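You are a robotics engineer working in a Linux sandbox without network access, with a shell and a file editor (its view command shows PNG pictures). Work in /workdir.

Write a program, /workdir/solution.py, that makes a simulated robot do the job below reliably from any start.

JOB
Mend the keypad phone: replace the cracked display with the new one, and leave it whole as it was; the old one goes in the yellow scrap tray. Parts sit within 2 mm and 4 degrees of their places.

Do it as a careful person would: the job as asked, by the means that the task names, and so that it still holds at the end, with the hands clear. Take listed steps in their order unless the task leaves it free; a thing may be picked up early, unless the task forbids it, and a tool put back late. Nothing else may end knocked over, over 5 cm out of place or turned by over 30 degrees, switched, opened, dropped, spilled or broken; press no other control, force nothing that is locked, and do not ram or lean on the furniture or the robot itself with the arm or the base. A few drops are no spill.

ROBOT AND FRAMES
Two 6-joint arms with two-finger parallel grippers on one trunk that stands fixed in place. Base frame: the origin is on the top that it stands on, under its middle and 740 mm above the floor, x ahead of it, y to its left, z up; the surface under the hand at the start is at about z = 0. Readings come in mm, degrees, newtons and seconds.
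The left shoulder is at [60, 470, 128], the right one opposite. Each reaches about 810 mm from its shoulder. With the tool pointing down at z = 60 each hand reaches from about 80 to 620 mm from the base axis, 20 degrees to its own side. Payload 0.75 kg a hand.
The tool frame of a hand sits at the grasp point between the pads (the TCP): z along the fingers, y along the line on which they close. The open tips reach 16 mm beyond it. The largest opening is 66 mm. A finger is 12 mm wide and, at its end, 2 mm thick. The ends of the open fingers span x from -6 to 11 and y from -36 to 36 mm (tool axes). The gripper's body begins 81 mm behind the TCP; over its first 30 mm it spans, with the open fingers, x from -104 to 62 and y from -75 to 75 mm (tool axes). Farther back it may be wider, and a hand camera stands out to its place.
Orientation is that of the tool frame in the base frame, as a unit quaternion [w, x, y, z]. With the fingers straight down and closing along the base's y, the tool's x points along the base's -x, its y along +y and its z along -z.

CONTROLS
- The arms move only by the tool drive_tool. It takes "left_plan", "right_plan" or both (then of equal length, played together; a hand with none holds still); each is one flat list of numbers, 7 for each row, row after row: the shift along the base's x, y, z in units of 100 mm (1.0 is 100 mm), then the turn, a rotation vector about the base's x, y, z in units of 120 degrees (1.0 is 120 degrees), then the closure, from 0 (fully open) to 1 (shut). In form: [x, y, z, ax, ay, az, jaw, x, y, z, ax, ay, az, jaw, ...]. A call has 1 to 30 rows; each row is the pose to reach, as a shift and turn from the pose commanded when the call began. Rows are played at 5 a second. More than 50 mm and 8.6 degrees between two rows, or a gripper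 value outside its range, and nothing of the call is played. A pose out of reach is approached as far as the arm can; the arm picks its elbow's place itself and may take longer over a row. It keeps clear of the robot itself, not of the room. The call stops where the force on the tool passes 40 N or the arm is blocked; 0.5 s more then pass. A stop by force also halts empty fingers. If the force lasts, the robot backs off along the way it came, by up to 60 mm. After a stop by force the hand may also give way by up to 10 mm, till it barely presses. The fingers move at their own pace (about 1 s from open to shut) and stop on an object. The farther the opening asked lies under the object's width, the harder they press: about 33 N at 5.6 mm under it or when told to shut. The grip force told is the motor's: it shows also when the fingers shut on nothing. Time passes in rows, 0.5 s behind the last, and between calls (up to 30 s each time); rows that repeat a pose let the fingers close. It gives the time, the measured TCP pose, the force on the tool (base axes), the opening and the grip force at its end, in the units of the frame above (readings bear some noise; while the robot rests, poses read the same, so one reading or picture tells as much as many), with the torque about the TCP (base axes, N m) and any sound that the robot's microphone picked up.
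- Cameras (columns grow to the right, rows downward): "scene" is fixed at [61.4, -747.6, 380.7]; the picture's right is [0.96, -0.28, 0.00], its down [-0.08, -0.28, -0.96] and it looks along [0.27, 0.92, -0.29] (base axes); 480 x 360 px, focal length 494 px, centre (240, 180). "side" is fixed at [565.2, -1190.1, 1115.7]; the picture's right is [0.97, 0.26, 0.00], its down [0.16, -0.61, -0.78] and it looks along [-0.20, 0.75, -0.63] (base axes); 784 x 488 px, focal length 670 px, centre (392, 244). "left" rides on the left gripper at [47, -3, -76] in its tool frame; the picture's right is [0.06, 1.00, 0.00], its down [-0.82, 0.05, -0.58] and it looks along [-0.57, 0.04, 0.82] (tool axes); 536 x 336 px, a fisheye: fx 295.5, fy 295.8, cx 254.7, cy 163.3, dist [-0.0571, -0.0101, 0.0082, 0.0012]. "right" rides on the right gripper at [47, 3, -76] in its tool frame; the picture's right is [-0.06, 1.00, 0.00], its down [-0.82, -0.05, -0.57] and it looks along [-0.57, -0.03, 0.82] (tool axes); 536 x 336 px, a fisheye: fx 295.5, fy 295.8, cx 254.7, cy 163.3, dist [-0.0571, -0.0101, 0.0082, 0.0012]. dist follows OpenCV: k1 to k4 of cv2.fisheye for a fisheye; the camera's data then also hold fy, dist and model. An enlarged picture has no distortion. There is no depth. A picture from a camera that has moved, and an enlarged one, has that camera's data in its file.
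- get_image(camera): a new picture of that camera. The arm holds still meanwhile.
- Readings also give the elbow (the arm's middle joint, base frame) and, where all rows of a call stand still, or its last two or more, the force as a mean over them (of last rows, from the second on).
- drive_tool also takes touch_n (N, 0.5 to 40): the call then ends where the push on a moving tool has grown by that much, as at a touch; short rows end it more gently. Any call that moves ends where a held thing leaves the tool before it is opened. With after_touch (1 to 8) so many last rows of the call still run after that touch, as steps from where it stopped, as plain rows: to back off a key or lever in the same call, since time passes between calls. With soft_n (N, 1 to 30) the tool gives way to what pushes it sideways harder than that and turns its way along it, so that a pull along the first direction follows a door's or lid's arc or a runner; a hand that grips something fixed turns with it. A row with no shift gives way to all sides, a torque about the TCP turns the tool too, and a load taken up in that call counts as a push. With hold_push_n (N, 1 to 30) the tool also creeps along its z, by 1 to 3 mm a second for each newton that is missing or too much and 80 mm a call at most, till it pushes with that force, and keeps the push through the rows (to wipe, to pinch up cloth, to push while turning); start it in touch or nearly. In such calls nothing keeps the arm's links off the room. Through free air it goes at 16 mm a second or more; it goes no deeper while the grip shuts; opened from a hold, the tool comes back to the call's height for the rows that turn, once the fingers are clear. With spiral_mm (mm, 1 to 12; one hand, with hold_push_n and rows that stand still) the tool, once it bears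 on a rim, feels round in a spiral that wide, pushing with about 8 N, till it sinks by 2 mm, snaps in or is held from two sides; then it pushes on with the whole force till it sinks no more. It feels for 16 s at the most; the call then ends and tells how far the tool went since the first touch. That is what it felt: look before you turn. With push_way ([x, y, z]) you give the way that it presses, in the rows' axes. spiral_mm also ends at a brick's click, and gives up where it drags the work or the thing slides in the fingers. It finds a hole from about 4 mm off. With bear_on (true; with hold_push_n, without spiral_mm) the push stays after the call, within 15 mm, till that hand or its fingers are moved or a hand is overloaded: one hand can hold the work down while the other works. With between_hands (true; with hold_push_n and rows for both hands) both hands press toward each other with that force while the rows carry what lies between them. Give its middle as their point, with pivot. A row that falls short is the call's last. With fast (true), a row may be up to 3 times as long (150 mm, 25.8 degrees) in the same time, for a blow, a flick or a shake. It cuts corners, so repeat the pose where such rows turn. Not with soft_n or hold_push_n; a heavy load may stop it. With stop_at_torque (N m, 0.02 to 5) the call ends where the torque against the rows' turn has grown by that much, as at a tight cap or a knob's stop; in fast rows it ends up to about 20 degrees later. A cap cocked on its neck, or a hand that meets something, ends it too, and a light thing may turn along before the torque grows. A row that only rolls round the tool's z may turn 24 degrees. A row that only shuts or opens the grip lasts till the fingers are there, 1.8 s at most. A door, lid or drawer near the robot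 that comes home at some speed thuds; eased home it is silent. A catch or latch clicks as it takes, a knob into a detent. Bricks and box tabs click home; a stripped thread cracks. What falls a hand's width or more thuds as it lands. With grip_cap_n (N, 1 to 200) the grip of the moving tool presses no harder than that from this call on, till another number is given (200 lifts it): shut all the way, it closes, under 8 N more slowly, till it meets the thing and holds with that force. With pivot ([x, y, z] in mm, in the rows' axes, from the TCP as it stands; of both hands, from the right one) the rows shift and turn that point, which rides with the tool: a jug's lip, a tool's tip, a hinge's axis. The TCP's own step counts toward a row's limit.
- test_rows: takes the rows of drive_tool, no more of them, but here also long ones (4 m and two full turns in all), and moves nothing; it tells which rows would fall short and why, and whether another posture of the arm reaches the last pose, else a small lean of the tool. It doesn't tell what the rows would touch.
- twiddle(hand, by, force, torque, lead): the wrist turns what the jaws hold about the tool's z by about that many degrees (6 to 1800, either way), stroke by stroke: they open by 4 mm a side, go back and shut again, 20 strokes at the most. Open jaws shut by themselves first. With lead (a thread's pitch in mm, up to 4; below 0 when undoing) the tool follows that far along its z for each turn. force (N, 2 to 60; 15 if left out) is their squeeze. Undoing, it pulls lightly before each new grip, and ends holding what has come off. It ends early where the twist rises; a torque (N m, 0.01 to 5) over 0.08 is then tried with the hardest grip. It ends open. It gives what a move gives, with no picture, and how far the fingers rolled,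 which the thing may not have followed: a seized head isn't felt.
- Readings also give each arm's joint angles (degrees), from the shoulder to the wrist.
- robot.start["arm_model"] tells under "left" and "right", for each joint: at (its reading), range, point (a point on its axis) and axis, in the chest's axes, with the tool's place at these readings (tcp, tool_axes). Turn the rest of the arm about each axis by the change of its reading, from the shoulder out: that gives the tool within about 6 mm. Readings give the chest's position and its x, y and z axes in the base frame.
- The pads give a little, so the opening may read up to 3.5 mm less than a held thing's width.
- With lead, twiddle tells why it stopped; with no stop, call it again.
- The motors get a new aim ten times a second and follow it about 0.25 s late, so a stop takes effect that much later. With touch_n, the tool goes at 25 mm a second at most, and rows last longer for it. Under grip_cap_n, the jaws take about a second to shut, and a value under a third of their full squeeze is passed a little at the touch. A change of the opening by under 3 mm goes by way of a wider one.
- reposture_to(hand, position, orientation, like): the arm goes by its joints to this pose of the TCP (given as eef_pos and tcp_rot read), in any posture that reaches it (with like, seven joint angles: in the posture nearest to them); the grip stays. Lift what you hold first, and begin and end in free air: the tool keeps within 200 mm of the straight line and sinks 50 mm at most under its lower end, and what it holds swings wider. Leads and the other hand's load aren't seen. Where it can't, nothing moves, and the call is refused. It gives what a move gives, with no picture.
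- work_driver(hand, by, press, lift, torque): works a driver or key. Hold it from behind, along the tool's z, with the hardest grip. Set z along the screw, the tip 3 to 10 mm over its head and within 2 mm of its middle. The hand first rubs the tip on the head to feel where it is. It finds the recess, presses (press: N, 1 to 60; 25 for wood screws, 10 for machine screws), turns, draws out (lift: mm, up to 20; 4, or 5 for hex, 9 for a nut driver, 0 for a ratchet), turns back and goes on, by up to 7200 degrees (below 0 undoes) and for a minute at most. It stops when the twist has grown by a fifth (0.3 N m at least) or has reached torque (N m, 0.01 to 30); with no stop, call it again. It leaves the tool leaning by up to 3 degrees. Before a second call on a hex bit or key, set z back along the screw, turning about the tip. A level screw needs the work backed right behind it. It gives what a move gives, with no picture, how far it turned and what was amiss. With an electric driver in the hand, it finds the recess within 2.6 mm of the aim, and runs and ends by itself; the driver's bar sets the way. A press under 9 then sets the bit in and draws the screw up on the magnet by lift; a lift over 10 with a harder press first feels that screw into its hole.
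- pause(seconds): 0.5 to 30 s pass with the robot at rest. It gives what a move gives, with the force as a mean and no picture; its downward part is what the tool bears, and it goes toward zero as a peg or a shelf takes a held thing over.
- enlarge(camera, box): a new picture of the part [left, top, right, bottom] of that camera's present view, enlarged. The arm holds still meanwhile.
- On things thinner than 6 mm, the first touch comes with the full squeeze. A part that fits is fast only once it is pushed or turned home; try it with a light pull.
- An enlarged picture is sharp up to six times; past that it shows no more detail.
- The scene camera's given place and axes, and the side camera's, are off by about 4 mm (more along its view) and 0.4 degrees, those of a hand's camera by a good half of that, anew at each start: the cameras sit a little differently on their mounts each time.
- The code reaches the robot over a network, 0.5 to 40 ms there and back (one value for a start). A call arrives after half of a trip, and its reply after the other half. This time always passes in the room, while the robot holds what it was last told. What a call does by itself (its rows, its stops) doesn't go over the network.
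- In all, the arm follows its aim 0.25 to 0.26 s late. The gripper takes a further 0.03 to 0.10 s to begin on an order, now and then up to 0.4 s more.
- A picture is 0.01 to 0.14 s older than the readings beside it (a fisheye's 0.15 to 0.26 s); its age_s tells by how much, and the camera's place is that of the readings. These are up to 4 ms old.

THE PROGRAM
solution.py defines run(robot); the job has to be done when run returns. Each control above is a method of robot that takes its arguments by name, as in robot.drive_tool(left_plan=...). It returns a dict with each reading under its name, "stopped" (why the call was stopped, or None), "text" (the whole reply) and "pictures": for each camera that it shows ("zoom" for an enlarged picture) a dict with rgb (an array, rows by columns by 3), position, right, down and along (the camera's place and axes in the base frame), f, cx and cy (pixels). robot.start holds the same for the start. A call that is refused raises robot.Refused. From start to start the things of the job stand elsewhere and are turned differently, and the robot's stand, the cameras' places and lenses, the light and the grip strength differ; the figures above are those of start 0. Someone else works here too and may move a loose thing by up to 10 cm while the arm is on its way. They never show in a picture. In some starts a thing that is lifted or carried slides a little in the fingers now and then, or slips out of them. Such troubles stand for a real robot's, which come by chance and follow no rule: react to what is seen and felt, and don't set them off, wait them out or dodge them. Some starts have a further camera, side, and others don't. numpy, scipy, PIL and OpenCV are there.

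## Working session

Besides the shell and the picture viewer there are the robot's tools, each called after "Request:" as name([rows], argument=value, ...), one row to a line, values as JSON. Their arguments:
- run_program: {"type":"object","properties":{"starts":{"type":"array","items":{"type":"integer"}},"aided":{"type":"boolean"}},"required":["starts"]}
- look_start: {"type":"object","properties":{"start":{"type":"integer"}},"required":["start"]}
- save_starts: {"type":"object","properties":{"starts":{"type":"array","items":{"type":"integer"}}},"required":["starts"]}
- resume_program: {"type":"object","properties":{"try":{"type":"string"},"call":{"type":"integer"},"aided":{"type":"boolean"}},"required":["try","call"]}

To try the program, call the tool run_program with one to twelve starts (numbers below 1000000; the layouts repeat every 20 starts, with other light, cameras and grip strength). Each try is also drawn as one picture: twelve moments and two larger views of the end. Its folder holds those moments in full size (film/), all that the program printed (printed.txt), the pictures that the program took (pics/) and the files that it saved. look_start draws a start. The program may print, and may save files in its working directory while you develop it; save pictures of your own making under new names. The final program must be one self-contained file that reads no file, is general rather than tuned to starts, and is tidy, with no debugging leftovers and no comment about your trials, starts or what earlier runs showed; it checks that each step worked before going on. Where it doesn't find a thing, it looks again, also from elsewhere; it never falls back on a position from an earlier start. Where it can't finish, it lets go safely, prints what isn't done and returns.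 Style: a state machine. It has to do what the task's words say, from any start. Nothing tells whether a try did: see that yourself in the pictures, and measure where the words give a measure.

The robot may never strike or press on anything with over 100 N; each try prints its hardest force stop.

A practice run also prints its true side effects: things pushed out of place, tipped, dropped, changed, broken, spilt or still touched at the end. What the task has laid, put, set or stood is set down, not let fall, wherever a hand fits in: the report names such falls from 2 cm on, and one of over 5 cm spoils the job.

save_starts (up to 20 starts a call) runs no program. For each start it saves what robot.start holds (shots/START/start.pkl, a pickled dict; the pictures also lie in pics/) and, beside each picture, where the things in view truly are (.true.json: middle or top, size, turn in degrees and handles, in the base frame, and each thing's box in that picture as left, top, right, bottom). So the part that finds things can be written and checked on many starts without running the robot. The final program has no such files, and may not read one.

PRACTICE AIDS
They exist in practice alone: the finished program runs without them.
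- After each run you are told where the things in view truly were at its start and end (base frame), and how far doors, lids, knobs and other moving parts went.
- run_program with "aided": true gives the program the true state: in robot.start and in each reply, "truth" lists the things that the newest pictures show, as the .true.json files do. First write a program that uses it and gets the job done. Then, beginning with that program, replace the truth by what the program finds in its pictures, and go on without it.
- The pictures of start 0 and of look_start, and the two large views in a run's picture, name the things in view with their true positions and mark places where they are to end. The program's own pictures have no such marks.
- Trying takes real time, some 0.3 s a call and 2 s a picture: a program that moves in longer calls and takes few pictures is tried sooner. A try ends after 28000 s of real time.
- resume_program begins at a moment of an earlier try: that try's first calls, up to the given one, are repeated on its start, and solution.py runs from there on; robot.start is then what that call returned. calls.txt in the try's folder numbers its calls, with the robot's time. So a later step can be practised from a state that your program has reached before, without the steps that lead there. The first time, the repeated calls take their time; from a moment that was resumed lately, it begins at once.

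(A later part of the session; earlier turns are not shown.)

```bash
cd /workdir && cat src/a*.py src/b_*.py src/bb*.py
```

```text
import re

import cv2
import numpy as np
from scipy.ndimage import gaussian_filter1d
from scipy.spatial.transform import Rotation


# ---------------------------------------------------------------------------
# Poses: 4 x 4 matrices, millimetres and degrees
# ---------------------------------------------------------------------------

def turn(vector):
    return Rotation.from_rotvec(np.array(vector, float), degrees=True).as_matrix()


def pose(place=(0, 0, 0), axes=None):
    matrix = np.eye(4)
    matrix[:3, 3] = place
    if axes is not None:
        matrix[:3, :3] = axes
    return matrix


def flat(x=0.0, y=0.0, z=0.0, yaw=0.0):
    return pose((x, y, z), turn((0, 0, yaw)))


def inverse(matrix):
    return pose(-matrix[:3, :3].T @ matrix[:3, 3], matrix[:3, :3].T)


def apply(matrix, points):
    return np.asarray(points, float) @ matrix[:3, :3].T + matrix[:3, 3]


def nudge(matrix, step):
    """The pose moved by a shift and a turn in its own axes."""
    return matrix @ pose(step[:3], turn(step[3:]))


def offset(start, end):
    """The shift and turn, in the axes of start, that lead to end."""
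    change = inverse(start) @ end
    return np.r_[change[:3, 3], Rotation.from_matrix(change[:3, :3]).as_rotvec(degrees=True)]


def gap(start, end):
    """The shift and turn, in the outer axes, that lead from start to end."""
    spin = Rotation.from_matrix(end[:3, :3] @ start[:3, :3].T).as_rotvec(degrees=True)
    return np.r_[end[:3, 3] - start[:3, 3], spin]


def moved(matrix, step):
    """The pose moved by a shift and a turn in the outer axes."""
    return pose(matrix[:3, 3] + step[:3], turn(step[3:]) @ matrix[:3, :3])


def raised(matrix, height):
    return pose((0, 0, height)) @ matrix


def yaw_of(matrix):
    return np.degrees(np.arctan2(matrix[1, 0] - matrix[0, 1], matrix[0, 0] + matrix[1, 1]))


def tilt_of(matrix):
    return np.degrees(np.arccos(np.clip(matrix[2, 2], -1, 1)))


def wrap(angle, period=360.0):
    return (angle + period / 2) % period - period / 2


def size(vector):
    return float(np.linalg.norm(vector))


# ---------------------------------------------------------------------------
# Pictures, and the fitting of edge models to them
# ---------------------------------------------------------------------------

class Picture:
    """A picture with its lens, and the pixels that something nearer covers."""

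    def __init__(self, data):
        self.rgb = np.asarray(data["rgb"], np.float32)
        self.focal = np.array([data["f"], data.get("fy", data["f"])], float)
        self.centre = np.array([data["cx"], data["cy"]], float) - 0.5
        self.bend = np.array(data["dist"], float) if data.get("model") == "fisheye" else None
        axes = np.array([data["right"], data["down"], data["along"]], float).T
        self.camera = pose(data["position"], Rotation.from_matrix(axes).as_matrix())
        self.covered = np.zeros(self.rgb.shape[:2], np.uint8)
        self.gradients = {}

    def project(self, points):
        """The pixels of points given in the camera's frame."""
        if self.bend is None:
            return points[..., :2] / np.maximum(points[..., 2:], 1.0) * self.focal + self.centre
        radius = np.maximum(np.linalg.norm(points[..., :2], axis=-1, keepdims=True), 1e-9)
        angle = np.minimum(np.arctan2(radius, points[..., 2:]), 1.4)
        angle = angle * np.polyval(np.r_[self.bend[::-1], 1.0], angle ** 2)
        return points[..., :2] / radius * angle * self.focal + self.centre

    def shows(self, pixels):
        rows, columns = self.covered.shape
        u, v = pixels[..., 0], pixels[..., 1]
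        inside = (u > 3) & (u < columns - 4) & (v > 3) & (v < rows - 4)
        free = self.covered[np.clip(v, 0, rows - 1).astype(int), np.clip(u, 0, columns - 1).astype(int)] == 0
        return inside & free

    def cover(self, bodies, grow):
        """Marks convex bodies, each a set of points in the camera's frame, as covering."""
        for body in bodies:
            hull = cv2.convexHull(np.clip(self.project(body), -2e4, 2e4).astype(np.int32))
            cv2.fillConvexPoly(self.covered, hull, 1)
        self.covered = cv2.dilate(self.covered, np.ones((2 * grow + 1,) * 2, np.uint8))

    def gradient(self, blur):
        if blur not in self.gradients:
            self.gradients[blur] = gradient(self.rgb, blur)
        return self.gradients[blur]

    def sample(self, pixels):
        pixels = pixels.astype(np.float32)
        return cv2.remap(self.rgb, pixels[..., 0], pixels[..., 1], cv2.INTER_LINEAR,
                         borderMode=cv2.BORDER_REPLICATE)


def gradient(image, blur):
    smooth = cv2.GaussianBlur(image, (0, 0), blur)
    return [cv2.Sobel(smooth, cv2.CV_32F, *order, scale=blur / 8) for order in ((1, 0), (0, 1))]


class Edges:
    """Points on a thing's edges, with the colour step expected from outside to inside (zero: any).

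    A point of a standing wall has a foot; seen from outside, the wall's outline is at that foot.
    """

    FIELDS = ("points", "along", "outward", "foot", "bevel", "step")

    def __init__(self, points, along, outward, step, foot=None, bevel=0.0):
        self.points = np.array(points, float)
        count = len(self.points)
        self.along = np.broadcast_to(np.array(along, float), (count, 3))
        self.outward = np.broadcast_to(np.array(outward, float), (count, 3))
        self.foot = np.broadcast_to(self.points[:, 2] if foot is None else foot, count)
        self.bevel = np.broadcast_to(bevel, count)
        self.step = np.broadcast_to(np.array(step, float), (count, 3))

    def __add__(self, other):
        return Edges(**{key: np.concatenate([getattr(self, key), getattr(other, key)])
                        for key in self.FIELDS})

    def where(self, keep):
        return Edges(**{key: getattr(self, key)[keep] for key in self.FIELDS})

    def thinned(self, count):
        return self.where(slice(None, None, max(1, len(self.points) // count)))

    def placed(self, matrix):
        axes = matrix[:3, :3].T
        return Edges(apply(matrix, self.points), self.along @ axes, self.outward @ axes,
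                     self.step, self.foot + matrix[2, 3], self.bevel)

    def seen_from(self, eye):
        points = self.points - self.outward * self.bevel[:, None]
        facing = ((eye - self.points) * self.outward).sum(1) > 0
        points[:, 2] = np.where(facing, self.foot + self.bevel, points[:, 2] - self.bevel)
        return points


def line(start, end, outward, step, spacing=1.5, **wall):
    start, end = np.array(start, float), np.array(end, float)
    count = max(2, int(size(end - start) / spacing) + 1)
    return Edges(np.linspace(start, end, count), (end - start) / size(end - start), outward, step, **wall)


def arc(centre, radius, step, angles=(0, 360), spacing=1.5, **wall):
    count = max(2, int(np.radians(angles[1] - angles[0]) * radius / spacing))
    angle = np.radians(angles[0] + (np.arange(count) + 0.5) / count * (angles[1] - angles[0]))
    outward = np.c_[np.cos(angle), np.sin(angle), 0 * angle]
    return Edges(centre + radius * outward, np.cross((0, 0, 1), outward), outward, step, **wall)


def rectangle(xs, ys, z, step, corner=0.0, spacing=1.5, **wall):
    (x0, x1), (y0, y1), trim = xs, ys, max(corner, 0.8)
    edges = (line((x0, y0 + trim, z), (x0, y1 - trim, z), (-1, 0, 0), step, spacing, **wall)
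             + line((x1, y0 + trim, z), (x1, y1 - trim, z), (1, 0, 0), step, spacing, **wall)
             + line((x0 + trim, y0, z), (x1 - trim, y0, z), (0, -1, 0), step, spacing, **wall)
             + line((x0 + trim, y1, z), (x1 - trim, y1, z), (0, 1, 0), step, spacing, **wall))
    if corner > 2:
        centres = [(x1 - corner, y1 - corner), (x0 + corner, y1 - corner),
                   (x0 + corner, y0 + corner), (x1 - corner, y0 + corner)]
        for k, centre in enumerate(centres):
            edges += arc((*centre, z), corner, step, (90 * k, 90 * k + 90), spacing, **wall)
    return edges


def behind(eye, points, low, high):
    """Which points the box hides from the eye; all in the box's frame."""
    way = points - eye
    way[np.abs(way) < 1e-9] = 1e-9
    near, far = (low - eye) / way, (high - eye) / way
    enter, leave = np.minimum(near, far).max(1), np.maximum(near, far).min(1)
    return (enter < leave) & (enter < 1) & (leave > 0)


def trace(picture, edges, seen):
    """Where the edges of a thing at the pose seen (in the camera's frame) fall in the picture."""
    points = edges.seen_from(inverse(seen)[:3, 3])
    local = apply(seen, points)
    pixels = picture.project(local)
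    along = picture.project(apply(seen, points + 0.1 * edges.along)) - pixels
    normals = np.c_[along[:, 1], -along[:, 0]] / np.maximum(np.linalg.norm(along, axis=1), 1e-9)[:, None]
    outward = picture.project(apply(seen, points + 0.1 * edges.outward)) - pixels
    normals *= np.where((outward * normals).sum(1) < 0, -1, 1)[:, None]
    pixels = pixels + normals * (edges.bevel * picture.focal[0] / np.maximum(local[:, 2], 1.0))[:, None]
    return points, pixels, normals


def find_steps(picture, pixels, normals, steps, reach):
    """For each pixel: how far along its normal the colour step lies, and how steep it is."""
    run = np.arange(-reach - 1, reach + 1.01, 0.5)
    middle = pixels[:, None] + run[None, :, None] * normals[:, None]
    aside = normals[:, None, ::-1] * (-1.5, 1.5)
    colours = sum(picture.sample(middle + k * aside) for k in (-1, 0, 1)) / 3
    change = -2 * gaussian_filter1d(colours, 2, axis=1, order=1, mode="nearest")
    slope = np.where(steps.any(1)[:, None], (change * steps[:, None]).sum(2), np.linalg.norm(change, axis=2))
    peaks = (slope[:, 1:-1] >= slope[:, :-2]) & (slope[:, 1:-1] > slope[:, 2:])
    worth = np.sqrt(np.maximum(slope[:, 1:-1], 0)) * peaks * np.exp(-0.7 * (run[1:-1] / reach) ** 2)
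    row, best = np.arange(len(pixels)), worth.argmax(1) + 1
    before, peak, after = slope[row, best - 1], slope[row, best], slope[row, best + 1]
    fraction = np.clip(0.5 * (before - after) / np.minimum(before - 2 * peak + after, -1e-6), -1, 1)
    return run[best] + 0.5 * fraction, peak * peaks[row, best - 1]


class Fit:
    """A thing's pose in the camera's frame, with the points of its edges that were in view and found."""

    def __init__(self, seen, visible, hits):
        self.seen, self.visible, self.hits = seen, visible, hits
        self.found = int(hits.sum())
        self.share = self.found / max(int(visible.sum()), 1)
        self.marks = 0


def fit(picture, edges, seen, prior, sigma, reaches=(8, 5, 3, 2)):
    """Refines the pose seen; sigma is the trust in the prior pose, along and about the thing's axes."""
    faint, noise = 1.5, 0.7
    trust = np.diag(1.0 / np.array(sigma, float) ** 2)
    for reach in reaches:
        points, pixels, normals = trace(picture, edges, seen)
        visible = picture.shows(pixels)
        distance, steepness = find_steps(picture, pixels, normals, edges.step, reach)
        usable = visible & (steepness > faint)
        slopes = np.array([((picture.project(apply(nudge(seen, 0.01 * unit), points))
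                             - picture.project(apply(seen, points))) * normals).sum(1) * 100
                           for unit in np.eye(6)]).T
        drift, change = offset(prior, seen), np.zeros(6)
        for width in (reach, reach / 2, reach / 3, reach / 4, reach / 4):
            rest = distance - slopes @ change
            weight = usable * np.minimum(steepness / (4 * faint), 1) / (1 + (rest / width) ** 2) ** 2 / noise ** 2
            knowledge = slopes.T @ (weight[:, None] * slopes) + trust
            change = np.linalg.solve(knowledge, slopes.T @ (weight * distance) - trust @ drift)
        seen = nudge(seen, change)
    return Fit(seen, visible, usable & (np.abs(distance - slopes @ change) < 0.8))


def agreement(across, down, normals, steps):
    """From -1 to 1: how well colour gradients agree with edges of these outward normals and steps."""
    inward = -(across * normals[..., :1] + down * normals[..., 1:2])
    signed = (inward * steps).sum(-1) / (np.hypot((across * steps).sum(-1), (down * steps).sum(-1)) + 4.0)
    loose = np.linalg.norm(inward, axis=-1) / (np.sqrt((across ** 2 + down ** 2).sum(-1)) + 4.0)
    return np.where(steps.any(-1), signed * np.abs(signed), 1.2 * loose ** 4 - 0.2)


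def scan(picture, edges, starts, blur):
    """How well the edges match the picture at each of the poses, which lie near one another."""
    across, down = picture.gradient(blur)
    points, _, normals = trace(picture, edges, starts[len(starts) // 2])
    pixels = picture.project(points @ starts[:, :3, :3].transpose(0, 2, 1) + starts[:, None, :3, 3])
    u = np.clip(pixels[..., 0] + 0.5, 0, across.shape[1] - 1).astype(int)
    v = np.clip(pixels[..., 1] + 0.5, 0, across.shape[0] - 1).astype(int)
    return (agreement(across[v, u], down[v, u], normals, edges.step) * picture.shows(pixels)).sum(1)


def grid(seen, **spans):
    """The poses on a grid round seen; spans give (half width, step) along x, y, z or about rx, ry, rz."""
    runs = [np.arange(-round(spans[key][0] / spans[key][1]), round(spans[key][0] / spans[key][1]) + 1)
            * spans[key][1] if key in spans else [0.0] for key in ("x", "y", "z", "rx", "ry", "rz")]
    steps = np.stack(np.meshgrid(*runs, indexing="ij"), -1).reshape(-1, 6)
    changes = np.tile(np.eye(4), (len(steps), 1, 1))
    changes[:, :3, :3], changes[:, :3, 3] = turn(steps[:, 3:]), steps[:, :3]
    return seen @ changes


def search(picture, edges, seen, sigma, blur=2.5, **spans):
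    """Scans a grid of poses round seen and refines the best of them."""
    starts = grid(seen, **spans)
    best = starts[scan(picture, edges.thinned(110), starts, blur).argmax()]
    return fit(picture, edges, best, best, sigma, (2 * blur, 1.5 * blur, 3, 2))


def plan_view(picture, seen, radius, cell):
    """The plane z = 0 of the frame seen, as from straight above (rows along y), and where it is in view."""
    run = np.arange(-radius, radius + cell / 2, cell)
    points = np.stack([*np.meshgrid(run, run), np.zeros((len(run),) * 2)], -1)
    local = apply(seen, points)
    pixels = picture.project(local)
    return points, picture.sample(pixels), picture.shows(pixels) & (local[..., 2] > 20)


def hunt(picture, edges, seen, radius, count):
    """The likeliest poses, with their scores, of a thing that lies at any yaw on the plane of the frame seen."""
    cell, edges = 1.5, edges.thinned(70)
    top, margin = np.median(edges.points[:, 2]), int(np.abs(edges.points).max() * 1.5 / cell) + 8
    points, view, shown = plan_view(picture, seen @ flat(z=top), radius + margin * cell, cell)
    across, down = gradient(view, 1.0)
    eye, span, responses = inverse(seen)[:3, 3], len(view) - 2 * margin, {}
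    best, best_yaw = np.full((span, span), -np.inf, np.float32), np.zeros((span, span))
    for yaw in range(0, 360, 4):
        turned = edges.placed(flat(yaw=yaw))
        spots = turned.seen_from(eye)
        spots = eye + (spots - eye) * ((eye[2] - top) / (eye[2] - spots[:, 2:]))
        cells = np.clip(np.round(spots[:, :2] / cell), -margin, margin).astype(int) + margin
        sectors = np.round(np.degrees(np.arctan2(turned.outward[:, 1], turned.outward[:, 0])) / 20) % 18
        score = np.zeros((span, span), np.float32)
        for (u, v), sector, step in zip(cells, sectors, turned.step):
            key = (sector, *step)
            if key not in responses:
                response = agreement(across, down, turn((0, 0, 20 * sector))[:2, 0], step) * shown
                responses[key] = cv2.dilate(response.astype(np.float32), np.ones((3, 3), np.uint8))
            score += responses[key][v:v + span, u:u + span]
        best_yaw[score > best] = yaw
        best = np.maximum(best, score)
    guesses = []
    for _ in range(count):
        v, u = np.unravel_index(best.argmax(), best.shape)
        guesses.append((best[v, u], seen @ flat(*points[v + margin, u + margin, :2], 0, best_yaw[v, u])))
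        cv2.circle(best, (int(u), int(v)), 5, -1e9, -1)
    return guesses


# ---------------------------------------------------------------------------
# The things of the job. Each frame lies in the middle of the thing's underside,
# with y toward the phone's camera end.
# ---------------------------------------------------------------------------

ANY, LIGHT, DARK = (0, 0, 0), (1, 0, 0), (0, 0, -1)
RED, GREEN, WARM, COOL, GOLD = (1, -1, 0), (0, 1, -1), (1, 0, -1), (-1, 0, 1), (1, 0, -0.3)


class Shape:
    """A thing's edges and the boxes that it fills, its base first.

    mark is the colour step that tells the thing from its like. A part also has a seat on the jig, with
    guides of height rim, and a grip: the ys for the fingertips, best first, and their lowest and highest z.
    room is the gap between it and an open finger. Parts that are carried as one have pieces: upper, lower.
    """

    def __init__(self, name, edges, boxes, mark=None, seat=None, rim=0.0, grip=None, pieces=()):
        self.name, self.edges, self.boxes, self.mark = name, edges, np.array(boxes, float), mark
        self.seat, self.rim, self.grip, self.pieces = seat, rim, grip, pieces
        self.low, self.high = self.boxes[:, 0].min(0), self.boxes[:, 1].max(0)
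        self.width = self.high[0] - self.low[0]
        self.room = 7.0 if self.high[1] > 40 else 4.5
        self.layers = [edges]

    def corners(self, matrix):
        return apply(matrix, [(x, y, z) for x in (self.low[0], self.high[0])
                              for y in (self.low[1], self.high[1]) for z in (self.low[2], self.high[2])])

    def hides(self, eye, points, margin):
        return np.any([behind(eye, points, low - margin, high + margin) for low, high in self.boxes], 0)

    def fills(self, points):
        return np.any([np.all((points > low) & (points < high), -1) for low, high in self.boxes], 0)

    def spans(self, points, margin=0.0):
        """Which points lie over or under the thing."""
        return np.all((points[..., :2] > self.low[:2] - margin) & (points[..., :2] < self.high[:2] + margin), -1)


def fourfold(xs, ys, zs):
    """A box and its mirror images across the x and y axes."""
    return [np.sort([(x * xs[0], y * ys[0], zs[0]), (x * xs[1], y * ys[1], zs[1])], axis=0)
            for x in (1, -1) for y in (1, -1)]


def box(half_width, ys, zs):
    return (-half_width, ys[0], zs[0]), (half_width, ys[1], zs[1])


def make_jig():
    plate = rectangle((-42, 42), (-81.8, 81.8), 6.3, DARK, 7, 2.5, foot=0.3, bevel=1.0)
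    arrow = np.array([(10.2, 78.9, 6.3), (-10.2, 78.9, 6.3), (0, 64.7, 6.3)])
    edges = plate.where(plate.outward[:, 1] < 0.5)
    for start, end in zip(arrow, np.roll(arrow, -1, 0)):
        way = (end - start) / size(end - start)
        edges += line(start + 1.5 * way, end - 1.5 * way, np.cross(way, (0, 0, 1)), WARM)
    for x in (1, -1):
        for y in (1, -1):
            edges += (line((28.35 * x, 50 * y, 24), (28.35 * x, 59.5 * y, 24), (x, 0, 0), LIGHT, 1.3)
                      + line((18 * x, 60.3 * y, 24), (27.5 * x, 60.3 * y, 24), (0, y, 0), LIGHT, 1.3)
                      + line((26.3 * x, 49.05 * y, 24), (27.7 * x, 49.05 * y, 24), (0, -y, 0), LIGHT, 0.6))
    return Shape("jig", edges, [box(24, (-56, 56), (20, 22)), box(28.4, (49, 60.3), (6, 20)),
                                box(28.4, (-60.3, -49), (6, 20))], WARM)


def make_display(name, dot):
    tab = rectangle((-11, 11), (-22, -14.05), 4, WARM, spacing=1.2)
    edges = (rectangle((-17.5, 17.5), (-22, 22), 4, ANY, 1.5) + tab.where(tab.outward[:, 1] > -0.5)
             + arc((-9, 14, 4), 5, dot, spacing=1.0))
    return Shape(name, edges, [box(17.5, (-22, 22), (0, 4))], dot, flat(0, 26, 22), 1.7,
                 ((0, 6, -6, 12, -12), 0.2, 1.9))


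def make_board():
    edges = (rectangle((-20.4, 20.4), (-49.9, 49.9), 1.2, GREEN, 1.9, foot=0)
             + rectangle((-11.7, 11.7), (20.05, 41.75), 5.9, LIGHT)
             + arc((0, 30.9, 6.2), 3.95, (-1, 0, 0), spacing=1.3))
    return Shape("circuit board", edges, [box(20.5, (-50, 50), (0, 1.2)), box(11.7, (20, 42), (0, 6))],
                 None, flat(0, 0, 26), 3.0, ((-12, -6, -18, 0, -24, 6, -30), -2.8, 0.2))


def make_frame():
    edges = (rectangle((-20.4, 20.4), (-32, 32), 1.3, ANY, 1.9, foot=0)
             + rectangle((-7, 7), (27.1, 31.7), 4.4, GOLD, spacing=1.0))
    return Shape("battery frame", edges,
                 [box(20.5, (-32, 32), (0, 1.3)), box(20, (9.5, 27), (0, 4.2)), box(20, (-31, -13), (0, 4.2))],
                 GOLD, flat(0, -17.6, 27.2), 1.8, ((14, 20, -18, -24), 0.5, 2.9))


def make_battery():
    band = rectangle((-17, 17), (19.85, 25.8), 5, COOL, 1.0, 1.3)
    edges = (rectangle((-17, 17), (-25.8, 19.85), 5, LIGHT, 1.5)
             + band.where((band.outward[:, 1] > -0.5) & (np.abs(band.points[:, 0]) > 7)))
    return Shape("battery", edges, [box(17, (-26, 26), (0, 5))], COOL, flat(0, -19.6, 28.6), 2.8,
                 ((0, 4, -4, 10, -10, 16, -16), 0.5, 3.2))


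def make_cover():
    edges = (rectangle((-24.05, 24.05), (-56.05, 56.05), 13.9, RED, 7.5, 2, foot=0.5, bevel=0.75)
             + arc((0, 30.9, 13.9), 6.05, (-1, 1, 0), spacing=1.3))
    return Shape("battery cover", edges, [box(24, (-56, 56), (0, 14))], (-1, 1, 0), flat(0, 0, 22), 6.5,
                 ((0, 8, -8, 16, -16), 2.5, 8.0))


def pile(name, upper, lower, uncovered):
    """Two parts that are carried as one; uncovered tells which edges of the lower one stay in view."""
    on_top = inverse(lower.seat) @ upper.seat
    shape = Shape(name, lower.edges.where(uncovered) + upper.edges.placed(on_top),
                  [*lower.boxes, *apply(on_top, upper.boxes)], None, lower.seat, lower.rim, lower.grip,
                  (upper, lower))
    shape.layers = [lower.edges.where(uncovered)] + [edges.placed(on_top) for edges in upper.layers]
    return shape


JIG, COVER, BOARD, FRAME, BATTERY = make_jig(), make_cover(), make_board(), make_frame(), make_battery()
OLD, NEW = make_display("cracked display", RED), make_display("new display", (-1, 1, 0))
PACK = pile("frame with battery", BATTERY, FRAME, FRAME.edges.step.any(1))
STACK = pile("board with frame and battery", PACK, BOARD, BOARD.edges.points[:, 1] > 16)
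TRAY = Shape("scrap tray", rectangle((-50, 50), (-65, 65), 24, WARM, 8, 3, foot=0, bevel=1.0),
             [box(50, (-65, 65), (0, 4))] + fourfold((46, 50), (0, 65), (0, 24))
             + fourfold((0, 50), (61, 65), (0, 24)))
FITTINGS = Shape("plate, keypad and guides", None,
                 [box(42, (-82, 82), (0, 6.3)), box(17.5, (-48, -2), (22, 26))]
                 + fourfold((18, 28.4), (49, 60.3), (20, 24)) + fourfold((16, 23), (44, 52), (22, 29)))
```

```bash
cd /workdir && cat src/c_arm.py src/d_bench.py
```

```text
# ---------------------------------------------------------------------------
# One arm: its joints, their friction, and the camera on its hand
# ---------------------------------------------------------------------------

JOINTS = [0, 1, 3, 4, 5, 6]
USUAL_POSTURE = (55.0, 10.0, 100.0, 0.0, 70.0, -10.0)
USUAL_SAG, USUAL_SLACK = (0.0, 0.9, 0.45, 0.0, 0.2, 0.0), (0.33, 0.62, 0.42, 0.12, 0.07, 0.28)
OPENING = 66.0
TIP = np.array([4.2, 0.0, 16.0])
NEAR_VIEW, WIDE_VIEW = (105, 0, 405, 300), (70, 0, 440, 336)


class Trouble(Exception):
    """Something that keeps the present step from being finished."""


def hand(x, y, z):
    """The tool's pose with its fingertips at this point, closing along x, the camera toward +y."""
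    return pose((x, y, z), [[0, 1, 0], [1, 0, 0], [0, 0, -1]]) @ pose(-TIP)


def finger_edges(opening):
    sides = []
    for side in (1, -1):
        def at(x, y, z):
            return x, side * (opening / 2 + y), z
        sides.append(line(at(8.0, 0, 16), at(0.5, 0, 16), (0, 0, 1), DARK, 1.0)
                     + line(at(-2.5, 0.26, 12), at(-19.0, 5.0, -34), (-1, 0, 0), DARK, 2.0)
                     + line(at(9.3, 3.4, 12.5), at(14.4, 14.05, -12), (1, 0, 0), DARK, 1.8))
    return sides[0] + sides[1]


def finger_bodies(opening):
    corners = np.array([(9.3, 0, 16), (-1.1, 0, 16), (8.6, 2, 16), (-23, 6.1, -45),
                        (-23, 120, -45), (19, 120, -33), (18.8, 23.2, -33)])
    return [(corners + (0, opening / 2, 0)) * (1, side, 1) for side in (1, -1)]


class Arm:
    """Drives the joints so that they come to rest where they are wanted, despite their friction.

    A joint that moved last in the direction s reads its aim + sag - s * slack; both are learnt from
    every move through free air. It truly stands at its reading + offset, which the camera reveals.
    """

    def __init__(self, robot, side):
        self.robot, self.side = robot, side
        model, chest = robot.start["arm_model"][side], np.array(robot.start["chest position"], float)
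        self.zero = np.array(model["at"], float)[JOINTS]
        self.limits = np.array(model["range"], float)[JOINTS]
        self.pivots = np.array(model["point"], float)[JOINTS] + chest
        self.axes = np.array(model["axis"], float)[JOINTS]
        self.axes /= np.linalg.norm(self.axes, axis=1)[:, None]
        self.home = pose(model["tcp"] + chest, Rotation.from_matrix(np.array(model["tool_axes"]).T).as_matrix())
        self.friction, self.doubt = np.c_[USUAL_SAG, USUAL_SLACK], np.tile(np.diag((0.1, 0.01)), (6, 1, 1))
        self.offsets, self.shift, self.error = np.zeros(6), np.zeros(3), np.zeros(6)
        self.sounds, self.sightings = [], []
        self.take(robot.start)
        self.aim, self.jaw = self.first_aim(), 0.0
        self.mount = inverse(self.read) @ Picture(robot.start["pictures"][side]).camera

    def first_aim(self):
        """A hand that stands nearly square to the base's axes is aimed square to them, and hangs a little lower."""
        square = pose(self.read[:3, 3] + (0, 0, 6), np.round(self.read[:3, :3]))
        if np.abs(square - self.read)[:3, :3].max() < 0.06:
            return self.joints_for(square, self.q)[0]
        return self.q - USUAL_SAG

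    def take(self, reply):
        w, x, y, z = reply[self.side + "_tcp_rot"]
        told = pose(reply[self.side + "_eef_pos"], Rotation.from_quat((x, y, z, w)).as_matrix())
        self.q = self.joints_for(told, np.array(reply[self.side + "_joint angles"], float)[JOINTS])[0] + self.offsets
        self.force = np.array(reply[self.side + "_contact_force"], float)
        self.opening = float(reply[self.side + "_gripper_width"])
        self.stopped = reply.get("stopped")
        self.listen(reply)

    def listen(self, reply):
        for heard in re.findall(r"heard:(.*)", reply.get("text", "")):
            self.sounds += re.findall(r"[a-z]+", heard)

    @property
    def read(self):
        return self.forward(self.q)[0]

    @property
    def tool(self):
        """Where the tool is believed to be: where the joints put it, corrected by what the camera last saw."""
        return moved(self.read, self.error)

    @property
    def camera(self):
        return self.tool @ self.mount

    def correct(self, tool, spread):
        """Takes in where the camera shows the tool to be, within spread mm, and fits the offsets anew."""
        self.sightings.append((self.q - self.offsets, tool, np.array((spread,) * 3 + (0.3,) * 3)))
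        guess = np.r_[self.offsets, self.shift]
        trust = np.diag(1 / np.array((6, 0.7, 0.7, 2.5, 2, 2.5, 60, 60, 4)) ** 2)
        for _ in range(4):
            knowledge, pull = trust.copy(), -trust @ guess
            for readings, seen, noise in self.sightings[:-20][:20] + self.sightings[-20:]:
                model, slopes = self.forward(readings + guess[:6])
                slopes = np.c_[slopes, np.eye(6, 3)] / noise[:, None]
                miss = (gap(model, seen) - np.r_[guess[6:], 0, 0, 0]) / noise
                weight = 3 / max(size(miss), 3)
                knowledge, pull = knowledge + weight * slopes.T @ slopes, pull + weight * slopes.T @ miss
            guess += np.linalg.solve(knowledge, pull)
        self.q, self.offsets, self.shift = self.sightings[-1][0] + guess[:6], guess[:6], guess[6:]
        self.error = gap(self.read, tool)

    def forward(self, q):
        chain, axes, pivots = np.eye(4), [], []
        for axis, pivot, spin in zip(self.axes, self.pivots, turn(self.axes * (q - self.zero)[:, None])):
            axes.append(chain[:3, :3] @ axis)
            pivots.append(apply(chain, pivot))
            chain = chain @ pose(pivot - spin @ pivot, spin)
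        tool = chain @ self.home
        return tool, np.c_[np.radians(np.cross(axes, tool[:3, 3] - pivots)), axes].T

    def joints_for(self, target, q):
        """The joints nearest q that give the tool this reading, and whether that posture is allowed.

        The elbow stays bent, and the upper arm does not lean back into the room behind the shoulder.
        """
        q, lean = np.array(q, float), min(q[1] - 0.2, -15.0)
        for _ in range(40):
            tool, slopes = self.forward(q)
            miss = gap(tool, target)
            if np.abs(miss).max() < 1e-3:
                inside = np.all(q > self.limits[:, 0] + 3) and np.all(q < self.limits[:, 1] - 3)
                return q, bool(inside and q[1] > lean and q[2] > 22)
            step = np.linalg.solve(slopes.T @ slopes + 1e-4 * np.eye(6), slopes.T @ miss)
            q += step * min(1.0, 15 / np.abs(step).max())
        return q, False

    def reaches(self, target):
        """Whether the tool can be there, with the gripper's body clear of the trunk."""
        ends = apply(target, [(62, 0, -76), (0, 0, 0), (-104, 0, -81)])
        clear = np.all((np.hypot(ends[:, 0], ends[:, 1]) > 58) & (ends[:, 0] > 0))
        return bool(clear) and self.joints_for(moved(target, -self.error), USUAL_POSTURE)[1]

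    def play(self, aims, **options):
        """Plays joint aims as rows, dividing steps too long for one; tells whether all were played."""
        fine, last = [], self.aim
        for aim in aims:
            step = gap(self.forward(last)[0], self.forward(aim)[0])
            count = int(max(size(step[:3]) / 42, size(step[3:]) / 7.5)) + 1
            fine += list(np.linspace(last, aim, count + 1)[1:])
            last = aim
        for first in range(0, len(fine), 30):
            start = self.forward(self.aim)[0]
            rows = [np.r_[gap(start, self.forward(aim)[0]) / ([100] * 3 + [120] * 3), self.jaw]
                    for aim in fine[first:first + 30]]
            self.take(self.robot.drive_tool(**{self.side + "_plan": np.concatenate(rows).tolist()}, **options))
            self.aim = fine[first + len(rows) - 1]
            if self.stopped:
                self.aim = self.q - self.offsets
                self.doubt[:, 0, 0] = 0.1
                return False
        return True

    def load(self, q):
        """What each joint bears, against the usual: the shoulder's load grows with the reach."""
        return np.r_[1.0, size((self.forward(q)[0][:3, 3] - self.pivots[1])[:2]) / 430, np.ones(4)]

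    def aim_for(self, q, directions=0):
        sag, slack = self.friction.T * self.load(q)
        return q - self.offsets - sag + directions * slack

    def learn(self, directions):
        load, surprises = self.load(self.q), np.clip(self.aim_for(self.q, directions) - self.aim, -0.7, 0.7)
        for joint in np.flatnonzero(directions):
            row, doubt = load[joint] * np.array([1, -directions[joint]]), self.doubt[joint] + np.diag((6e-4, 1e-4))
            gain = doubt @ row / (row @ doubt @ row + 0.04)
            self.friction[joint] += gain * surprises[joint]
            self.doubt[joint] = doubt - np.outer(gain, row @ doubt)
        self.friction[:, 1] = np.maximum(self.friction[:, 1], 0)

    def go(self, *targets, pace=25.0, free=True, **options):
        """Moves the tool straight from target to target, pace mm a row, and slowly at the end."""
        path, here = [self.q], self.read
        for target in targets:
            goal = moved(target, -self.error)
            step = gap(here, goal)
            length = max(size(step[:3]), 4 * size(step[3:]), 1e-6)
            easing = [left for left in (12.0, 6.0, 3.0, 1.5, 0.5)
                      if left < min(length / 2, pace) and target is targets[-1]] + [0.0]
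            count = int((length - easing[0]) / pace) + 1
            for mark in np.r_[np.linspace(0, length - easing[0], count + 1)[1:], length - np.array(easing[1:])]:
                q, reached = self.joints_for(moved(here, step * mark / length), path[-1])
                if not reached:
                    raise Trouble("a place is out of the arm's reach")
                path.append(q)
            here = goal
        aims, anchor, directions = [], path[0], np.zeros(6)
        for q in path[1:]:
            going = np.abs(q - anchor) > 0.07
            directions = np.where(going, np.sign(q - anchor), directions)
            anchor = np.where(going, q, anchor)
            aims.append(self.aim_for(q, directions))
        done = self.play(aims + aims[-1:] * 2, **options)
        if done and free:
            self.learn(directions * ((path[-1] - path[0]) * directions > 0.3))
        return done

    def rest(self):
        """Sets the aim where the joints stand, so that they press no longer."""
        self.play([self.aim_for(self.q)] * 2)

    def set_jaw(self, opening, **options):
        self.jaw = float(np.clip(1 - opening / OPENING, 0, 1))
        self.play([self.aim] * 3, **options)

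    def photo(self, view=NEAR_VIEW, fingers=True):
        """An enlarged picture from the hand, with the fingers marked as covering."""
        reply = self.robot.enlarge(camera=self.side, box=list(view))
        self.listen(reply)
        picture = Picture(reply["pictures"]["zoom"])
        if fingers:
            picture.cover([apply(inverse(self.mount), body) for body in finger_bodies(self.opening)], 3)
        return picture

    def find_mount(self):
        """Finds where the camera truly sits on the hand, from the outline of the fingers."""
        result = search(self.photo((100, 30, 410, 336), False), finger_edges(self.opening), inverse(self.mount),
                        (5, 5, 5, 0.3, 0.3, 0.3), x=(9, 1), y=(9, 1), z=(10, 2))
        if result.share > 0.6:
            self.mount = inverse(result.seen)
        return result.share > 0.6


# ---------------------------------------------------------------------------
# What is known of the bench
# ---------------------------------------------------------------------------

HALF_TURN = flat(yaw=180)
LAYBY = 105.0


def tip_of(tool):
    return apply(tool, TIP)


def heading(tool):
    """The hand's yaw, counted so that the wrist's stop is never passed."""
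    return wrap(yaw_of(tool @ inverse(hand(0, 0, 0))) - 25) + 25


def facing(place):
    """The half turn, or none, with which the wrist can line the hand up with a thing."""
    return np.eye(4) if -100 < heading(place @ hand(0, 0, 0)) < 150 else HALF_TURN


def level(place):
    return flat(*place[:3, 3], yaw_of(place))


def misfit(shape, place, goal):
    """How far the corners of a thing lie beside and above those of its goal, at the most."""
    miss = shape.corners(inverse(goal) @ place) - shape.corners(np.eye(4))
    return float(np.abs(miss[::2, :2]).max()), float(miss[::2, 2].max())


def hues(view):
    view = cv2.GaussianBlur(view, (0, 0), 0.8)
    return view / (view.sum(-1, keepdims=True) + 1)


class Bench:
    """Keeps the poses of the things, and measures them and the hand with the hand's camera."""

    def __init__(self, arm):
        self.arm = arm
        self.places = {}
        self.held, self.in_hand = None, None
        self.table_points, self.table_taken = None, None

    def seat_of(self, part):
        return self.places[JIG] @ part.seat

    def on_jig(self, place):
        """The middle of a thing at this place, in the jig's frame."""
        return apply(inverse(self.places[JIG]), place[:3, 3])

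    def visible(self, shape, place):
        """The edges of a thing at this place that no other thing hides."""
        eye = self.arm.camera[:3, 3]
        points = apply(place, shape.edges.seen_from(apply(inverse(place), eye))) + (0, 0, 0.5)
        hidden = np.zeros(len(points), bool)
        for other, back in ((other, inverse(at)) for other, at in self.places.items()):
            if other is JIG or (other is not shape and (shape is JIG or other is self.held)):
                hidden |= other.hides(apply(back, eye), apply(back, points), np.array((0.6, 0.6, 0)))
        return shape.edges.where(~hidden) if (~hidden).sum() > 20 else shape.edges

    def measure(self, picture, shape, place, sigma, blur=2.5, **spans):
        """The fit of a thing near this place, with the pose that it gives; spans widen the search."""
        seen, edges = inverse(self.arm.camera) @ place, self.visible(shape, place)
        if spans:
            result = search(picture, edges, seen, sigma, blur, **spans)
        else:
            result = fit(picture, edges, seen, seen, sigma)
        marked = result.visible & np.all(edges.step == (shape.mark or np.nan), axis=1)
        result.marks = int(result.hits[marked].sum())
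        if result.marks < 0.4 * marked.sum() - 3:
            result.found, result.share = 0, 0.0
        return result, self.arm.camera @ result.seen

    def look(self, view=NEAR_VIEW):
        """Takes a picture, and from it corrects the poses of the held part and of the hand."""
        arm, picture = self.arm, self.arm.photo(view)
        if self.held:
            self.places[self.held] = arm.tool @ self.in_hand
            result, place = self.measure(picture, self.held, self.places[self.held], (0.5, 3, 2, 3, 0.7, 0.7))
            if result.share < 0.7:
                wide = self.measure(picture, self.held, self.places[self.held], (0.5, 3, 3, 4, 1, 1),
                                    y=(12, 0.75), z=(8, 1), rx=(24, 3))
                result, place = max((result, place), wide, key=lambda pair: pair[0].found)
            if result.share > 0.5:
                self.in_hand, self.places[self.held] = inverse(arm.tool) @ place, place
        if arm.sightings and np.all(np.abs(self.on_jig(arm.tool) - (0, 15, 0)) < (75, 80, 140)):
            self.sight_jig(picture)
        return picture

    def sight_jig(self, picture):
        """Corrects the hand's pose by the jig in the picture; tells whether that showed well enough."""
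        arm, jig = self.arm, self.places[JIG]
        result, _ = self.measure(picture, JIG, jig, (2, 2, 2, 0.7, 0.7, 0.7), x=(4, 0.5), y=(3, 0.5))
        if result.share < 0.7:
            _, rough = self.measure(picture, JIG, jig, (3, 3, 4, 1, 1, 1), 3.5,
                                    x=(14, 1), y=(14, 1), z=(5, 5), rz=(3, 1.5))
            result, _ = self.measure(picture, JIG, rough, (3, 3, 3, 1, 1, 1))
        if result.share < 0.6 or result.found < 30:
            return False
        arm.correct(jig @ inverse(result.seen) @ inverse(arm.mount), size(result.seen[:3, 3]) / 250)
        if self.held:
            self.places[self.held] = arm.tool @ self.in_hand
        return True

    def confirm(self, picture, shape):
        """Finds a thing again near its last place; tells whether it is there."""
        result, place = self.measure(picture, shape, self.places[shape], (4, 4, 3, 2, 2, 3))
        if result.share < 0.8:
            _, rough = self.measure(picture, shape, self.places[shape], (4, 4, 5, 4, 4, 3), 3.0,
                                    x=(16, 1.3), y=(16, 1.3), z=(8, 4), rz=(10, 2.5))
            wide = self.measure(picture, shape, rough, (4, 4, 5, 4, 4, 3))
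            result, place = max((result, place), wide, key=lambda pair: pair[0].found)
        if result.share > 0.62 and result.found > 30:
            self.places[shape] = place
            return True
        return False

    def is_whole(self, picture, shape, play=1.2):
        """Whether the layers of a pile still lie on one another as they do in the phone."""
        seen, shifts = inverse(self.arm.camera) @ self.places[shape], []
        for edges in shape.layers:
            result = fit(picture, edges, seen, seen, (3, 3, 0.3, 0.3, 0.3, 2))
            if result.share < 0.4:
                return False
            shifts.append(apply(inverse(seen) @ result.seen, edges.points)[:, :2] - edges.points[:, :2])
        return np.ptp(np.concatenate(shifts), axis=0).max() < play

    def spot(self, picture, shape, planes, radius):
        """Looks for a thing that lies on or near one of the planes; tells whether it was found."""
        camera, sway = self.arm.camera, 1.5 if shape in (JIG, TRAY) else 10.0
        guesses = [guess for plane in planes
                   for guess in hunt(picture, shape.edges, inverse(camera) @ plane, radius, 4)]
        results = []
        for _, seen in sorted(guesses, key=lambda guess: -guess[0])[:6]:
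            for place in (camera @ seen, camera @ seen @ HALF_TURN):
                _, place = self.measure(picture, shape, place, (8, 8, 12, sway, sway, 4), 2.5,
                                        x=(4, 1), y=(4, 1), z=(8, 4), rz=(4, 2))
                result, place = self.measure(picture, shape, place, (8, 8, 12, sway, sway, 4))
                if result.share > 0.6 and -15 < place[2, 3] < 45 and (result.marks > 6 or not shape.mark):
                    results.append((result.found * result.share, len(results), place))
        if not results or max(results)[0] < 0.3 * len(shape.edges.points):
            return False
        self.places[shape] = level(max(results)[2]) if shape in (JIG, TRAY) else max(results)[2]
        return True

    def lies_on(self, upper, lower):
        """Whether one thing reaches over the base of another."""
        (x0, y0, _), (x1, y1, top) = upper.boxes[0]
        points = [(x, y, top) for x in np.linspace(x0, x1, 9) for y in np.linspace(y0, y1, 19)]
        points = apply(inverse(self.places[lower]) @ self.places[upper], points)
        over = points[lower.spans(points)]
        return len(over) > 0 and over[:, 2].mean() > lower.boxes[0, 1, 2]

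    def floor(self, part, place, y, inner, outer):
        """The lowest z in the part's frame that fingertips reach, at this y and between these half openings."""
        x, side, along, z = np.meshgrid(np.arange(inner, outer + 12), (1, -1), np.arange(-11.0, 12, 2),
                                        np.arange(-6, 26, 0.5), indexing="ij")
        points = apply(place, np.stack([x * side, y + along, z], -1))
        solid = points[..., 2] < 0
        for other, at in [*self.places.items(), (FITTINGS, self.places[JIG])]:
            if other is not part:
                solid |= other.fills(apply(inverse(at), points))
        taper = np.maximum(np.maximum((x - outer - 2) / 0.43, (np.abs(along) - 6) / 0.3), 0)
        return float(np.max(z + 0.25 - taper, where=solid, initial=-6.0))

    def map_table(self, picture):
        """Notes where the table round the jig is bare (0) and where it is taken (1)."""
        self.table_points, view, shown = plan_view(picture, inverse(self.arm.camera) @ self.places[JIG], 190, 3.0)
        hue = hues(view)
        usual = np.median(hue[shown & (self.table_points[..., 1] > -80)], axis=0)
        if self.table_taken is None:
            self.table_taken = np.full(shown.shape, 0.005)
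        self.table_taken[shown] = (np.linalg.norm(hue - usual, axis=-1) > 0.1)[shown]

    def free_place(self, part):
        """A place beside the jig, crosswise to it, where the table is bare and the hand can work."""
        taken, points = self.table_taken.copy(), apply(self.places[JIG], self.table_points)
        for shape, place in self.places.items():
            if shape is not part:
                taken[shape.spans(apply(inverse(place), points), 2)] = 1
        offers = []
        for x in (-LAYBY, LAYBY):
            for y in range(-70, 141, 10):
                place = self.places[JIG] @ flat(x, y, 0, 90)
                under = part.spans(apply(inverse(place), points), np.array((10, 1)))
                tools = [place @ hand(10, part.grip[0][0] - 10, 0), place @ hand(-10, part.high[1] - 18, 60)]
                if all(self.arm.reaches(tool) for tool in tools):
                    best_y = 70 if part is COVER else 0
                    offers.append((abs(y - best_y) + 20 * (x > 0) + 8000 * taken[under].mean(), len(offers), place))
        if not offers or min(offers)[0] > 800:
            raise Trouble("there is no free place for the " + part.name)
        return min(offers)[2]

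    def is_over_tray(self, picture):
        """Whether the tray's yellow floor shows on all sides of the held part."""
        below = flat(*self.places[self.held][:2, 3], 4)
        picture.cover([self.held.corners(inverse(self.arm.camera) @ self.places[self.held])], 4)
        points, view, shown = plan_view(picture, inverse(self.arm.camera) @ below, 30, 2.0)
        hue = hues(view)[shown & (np.linalg.norm(points, axis=-1) < 30)]
        return len(hue) == 0 or np.mean(hue[:, 0] > hue[:, 2] + 0.1) > 0.9
```

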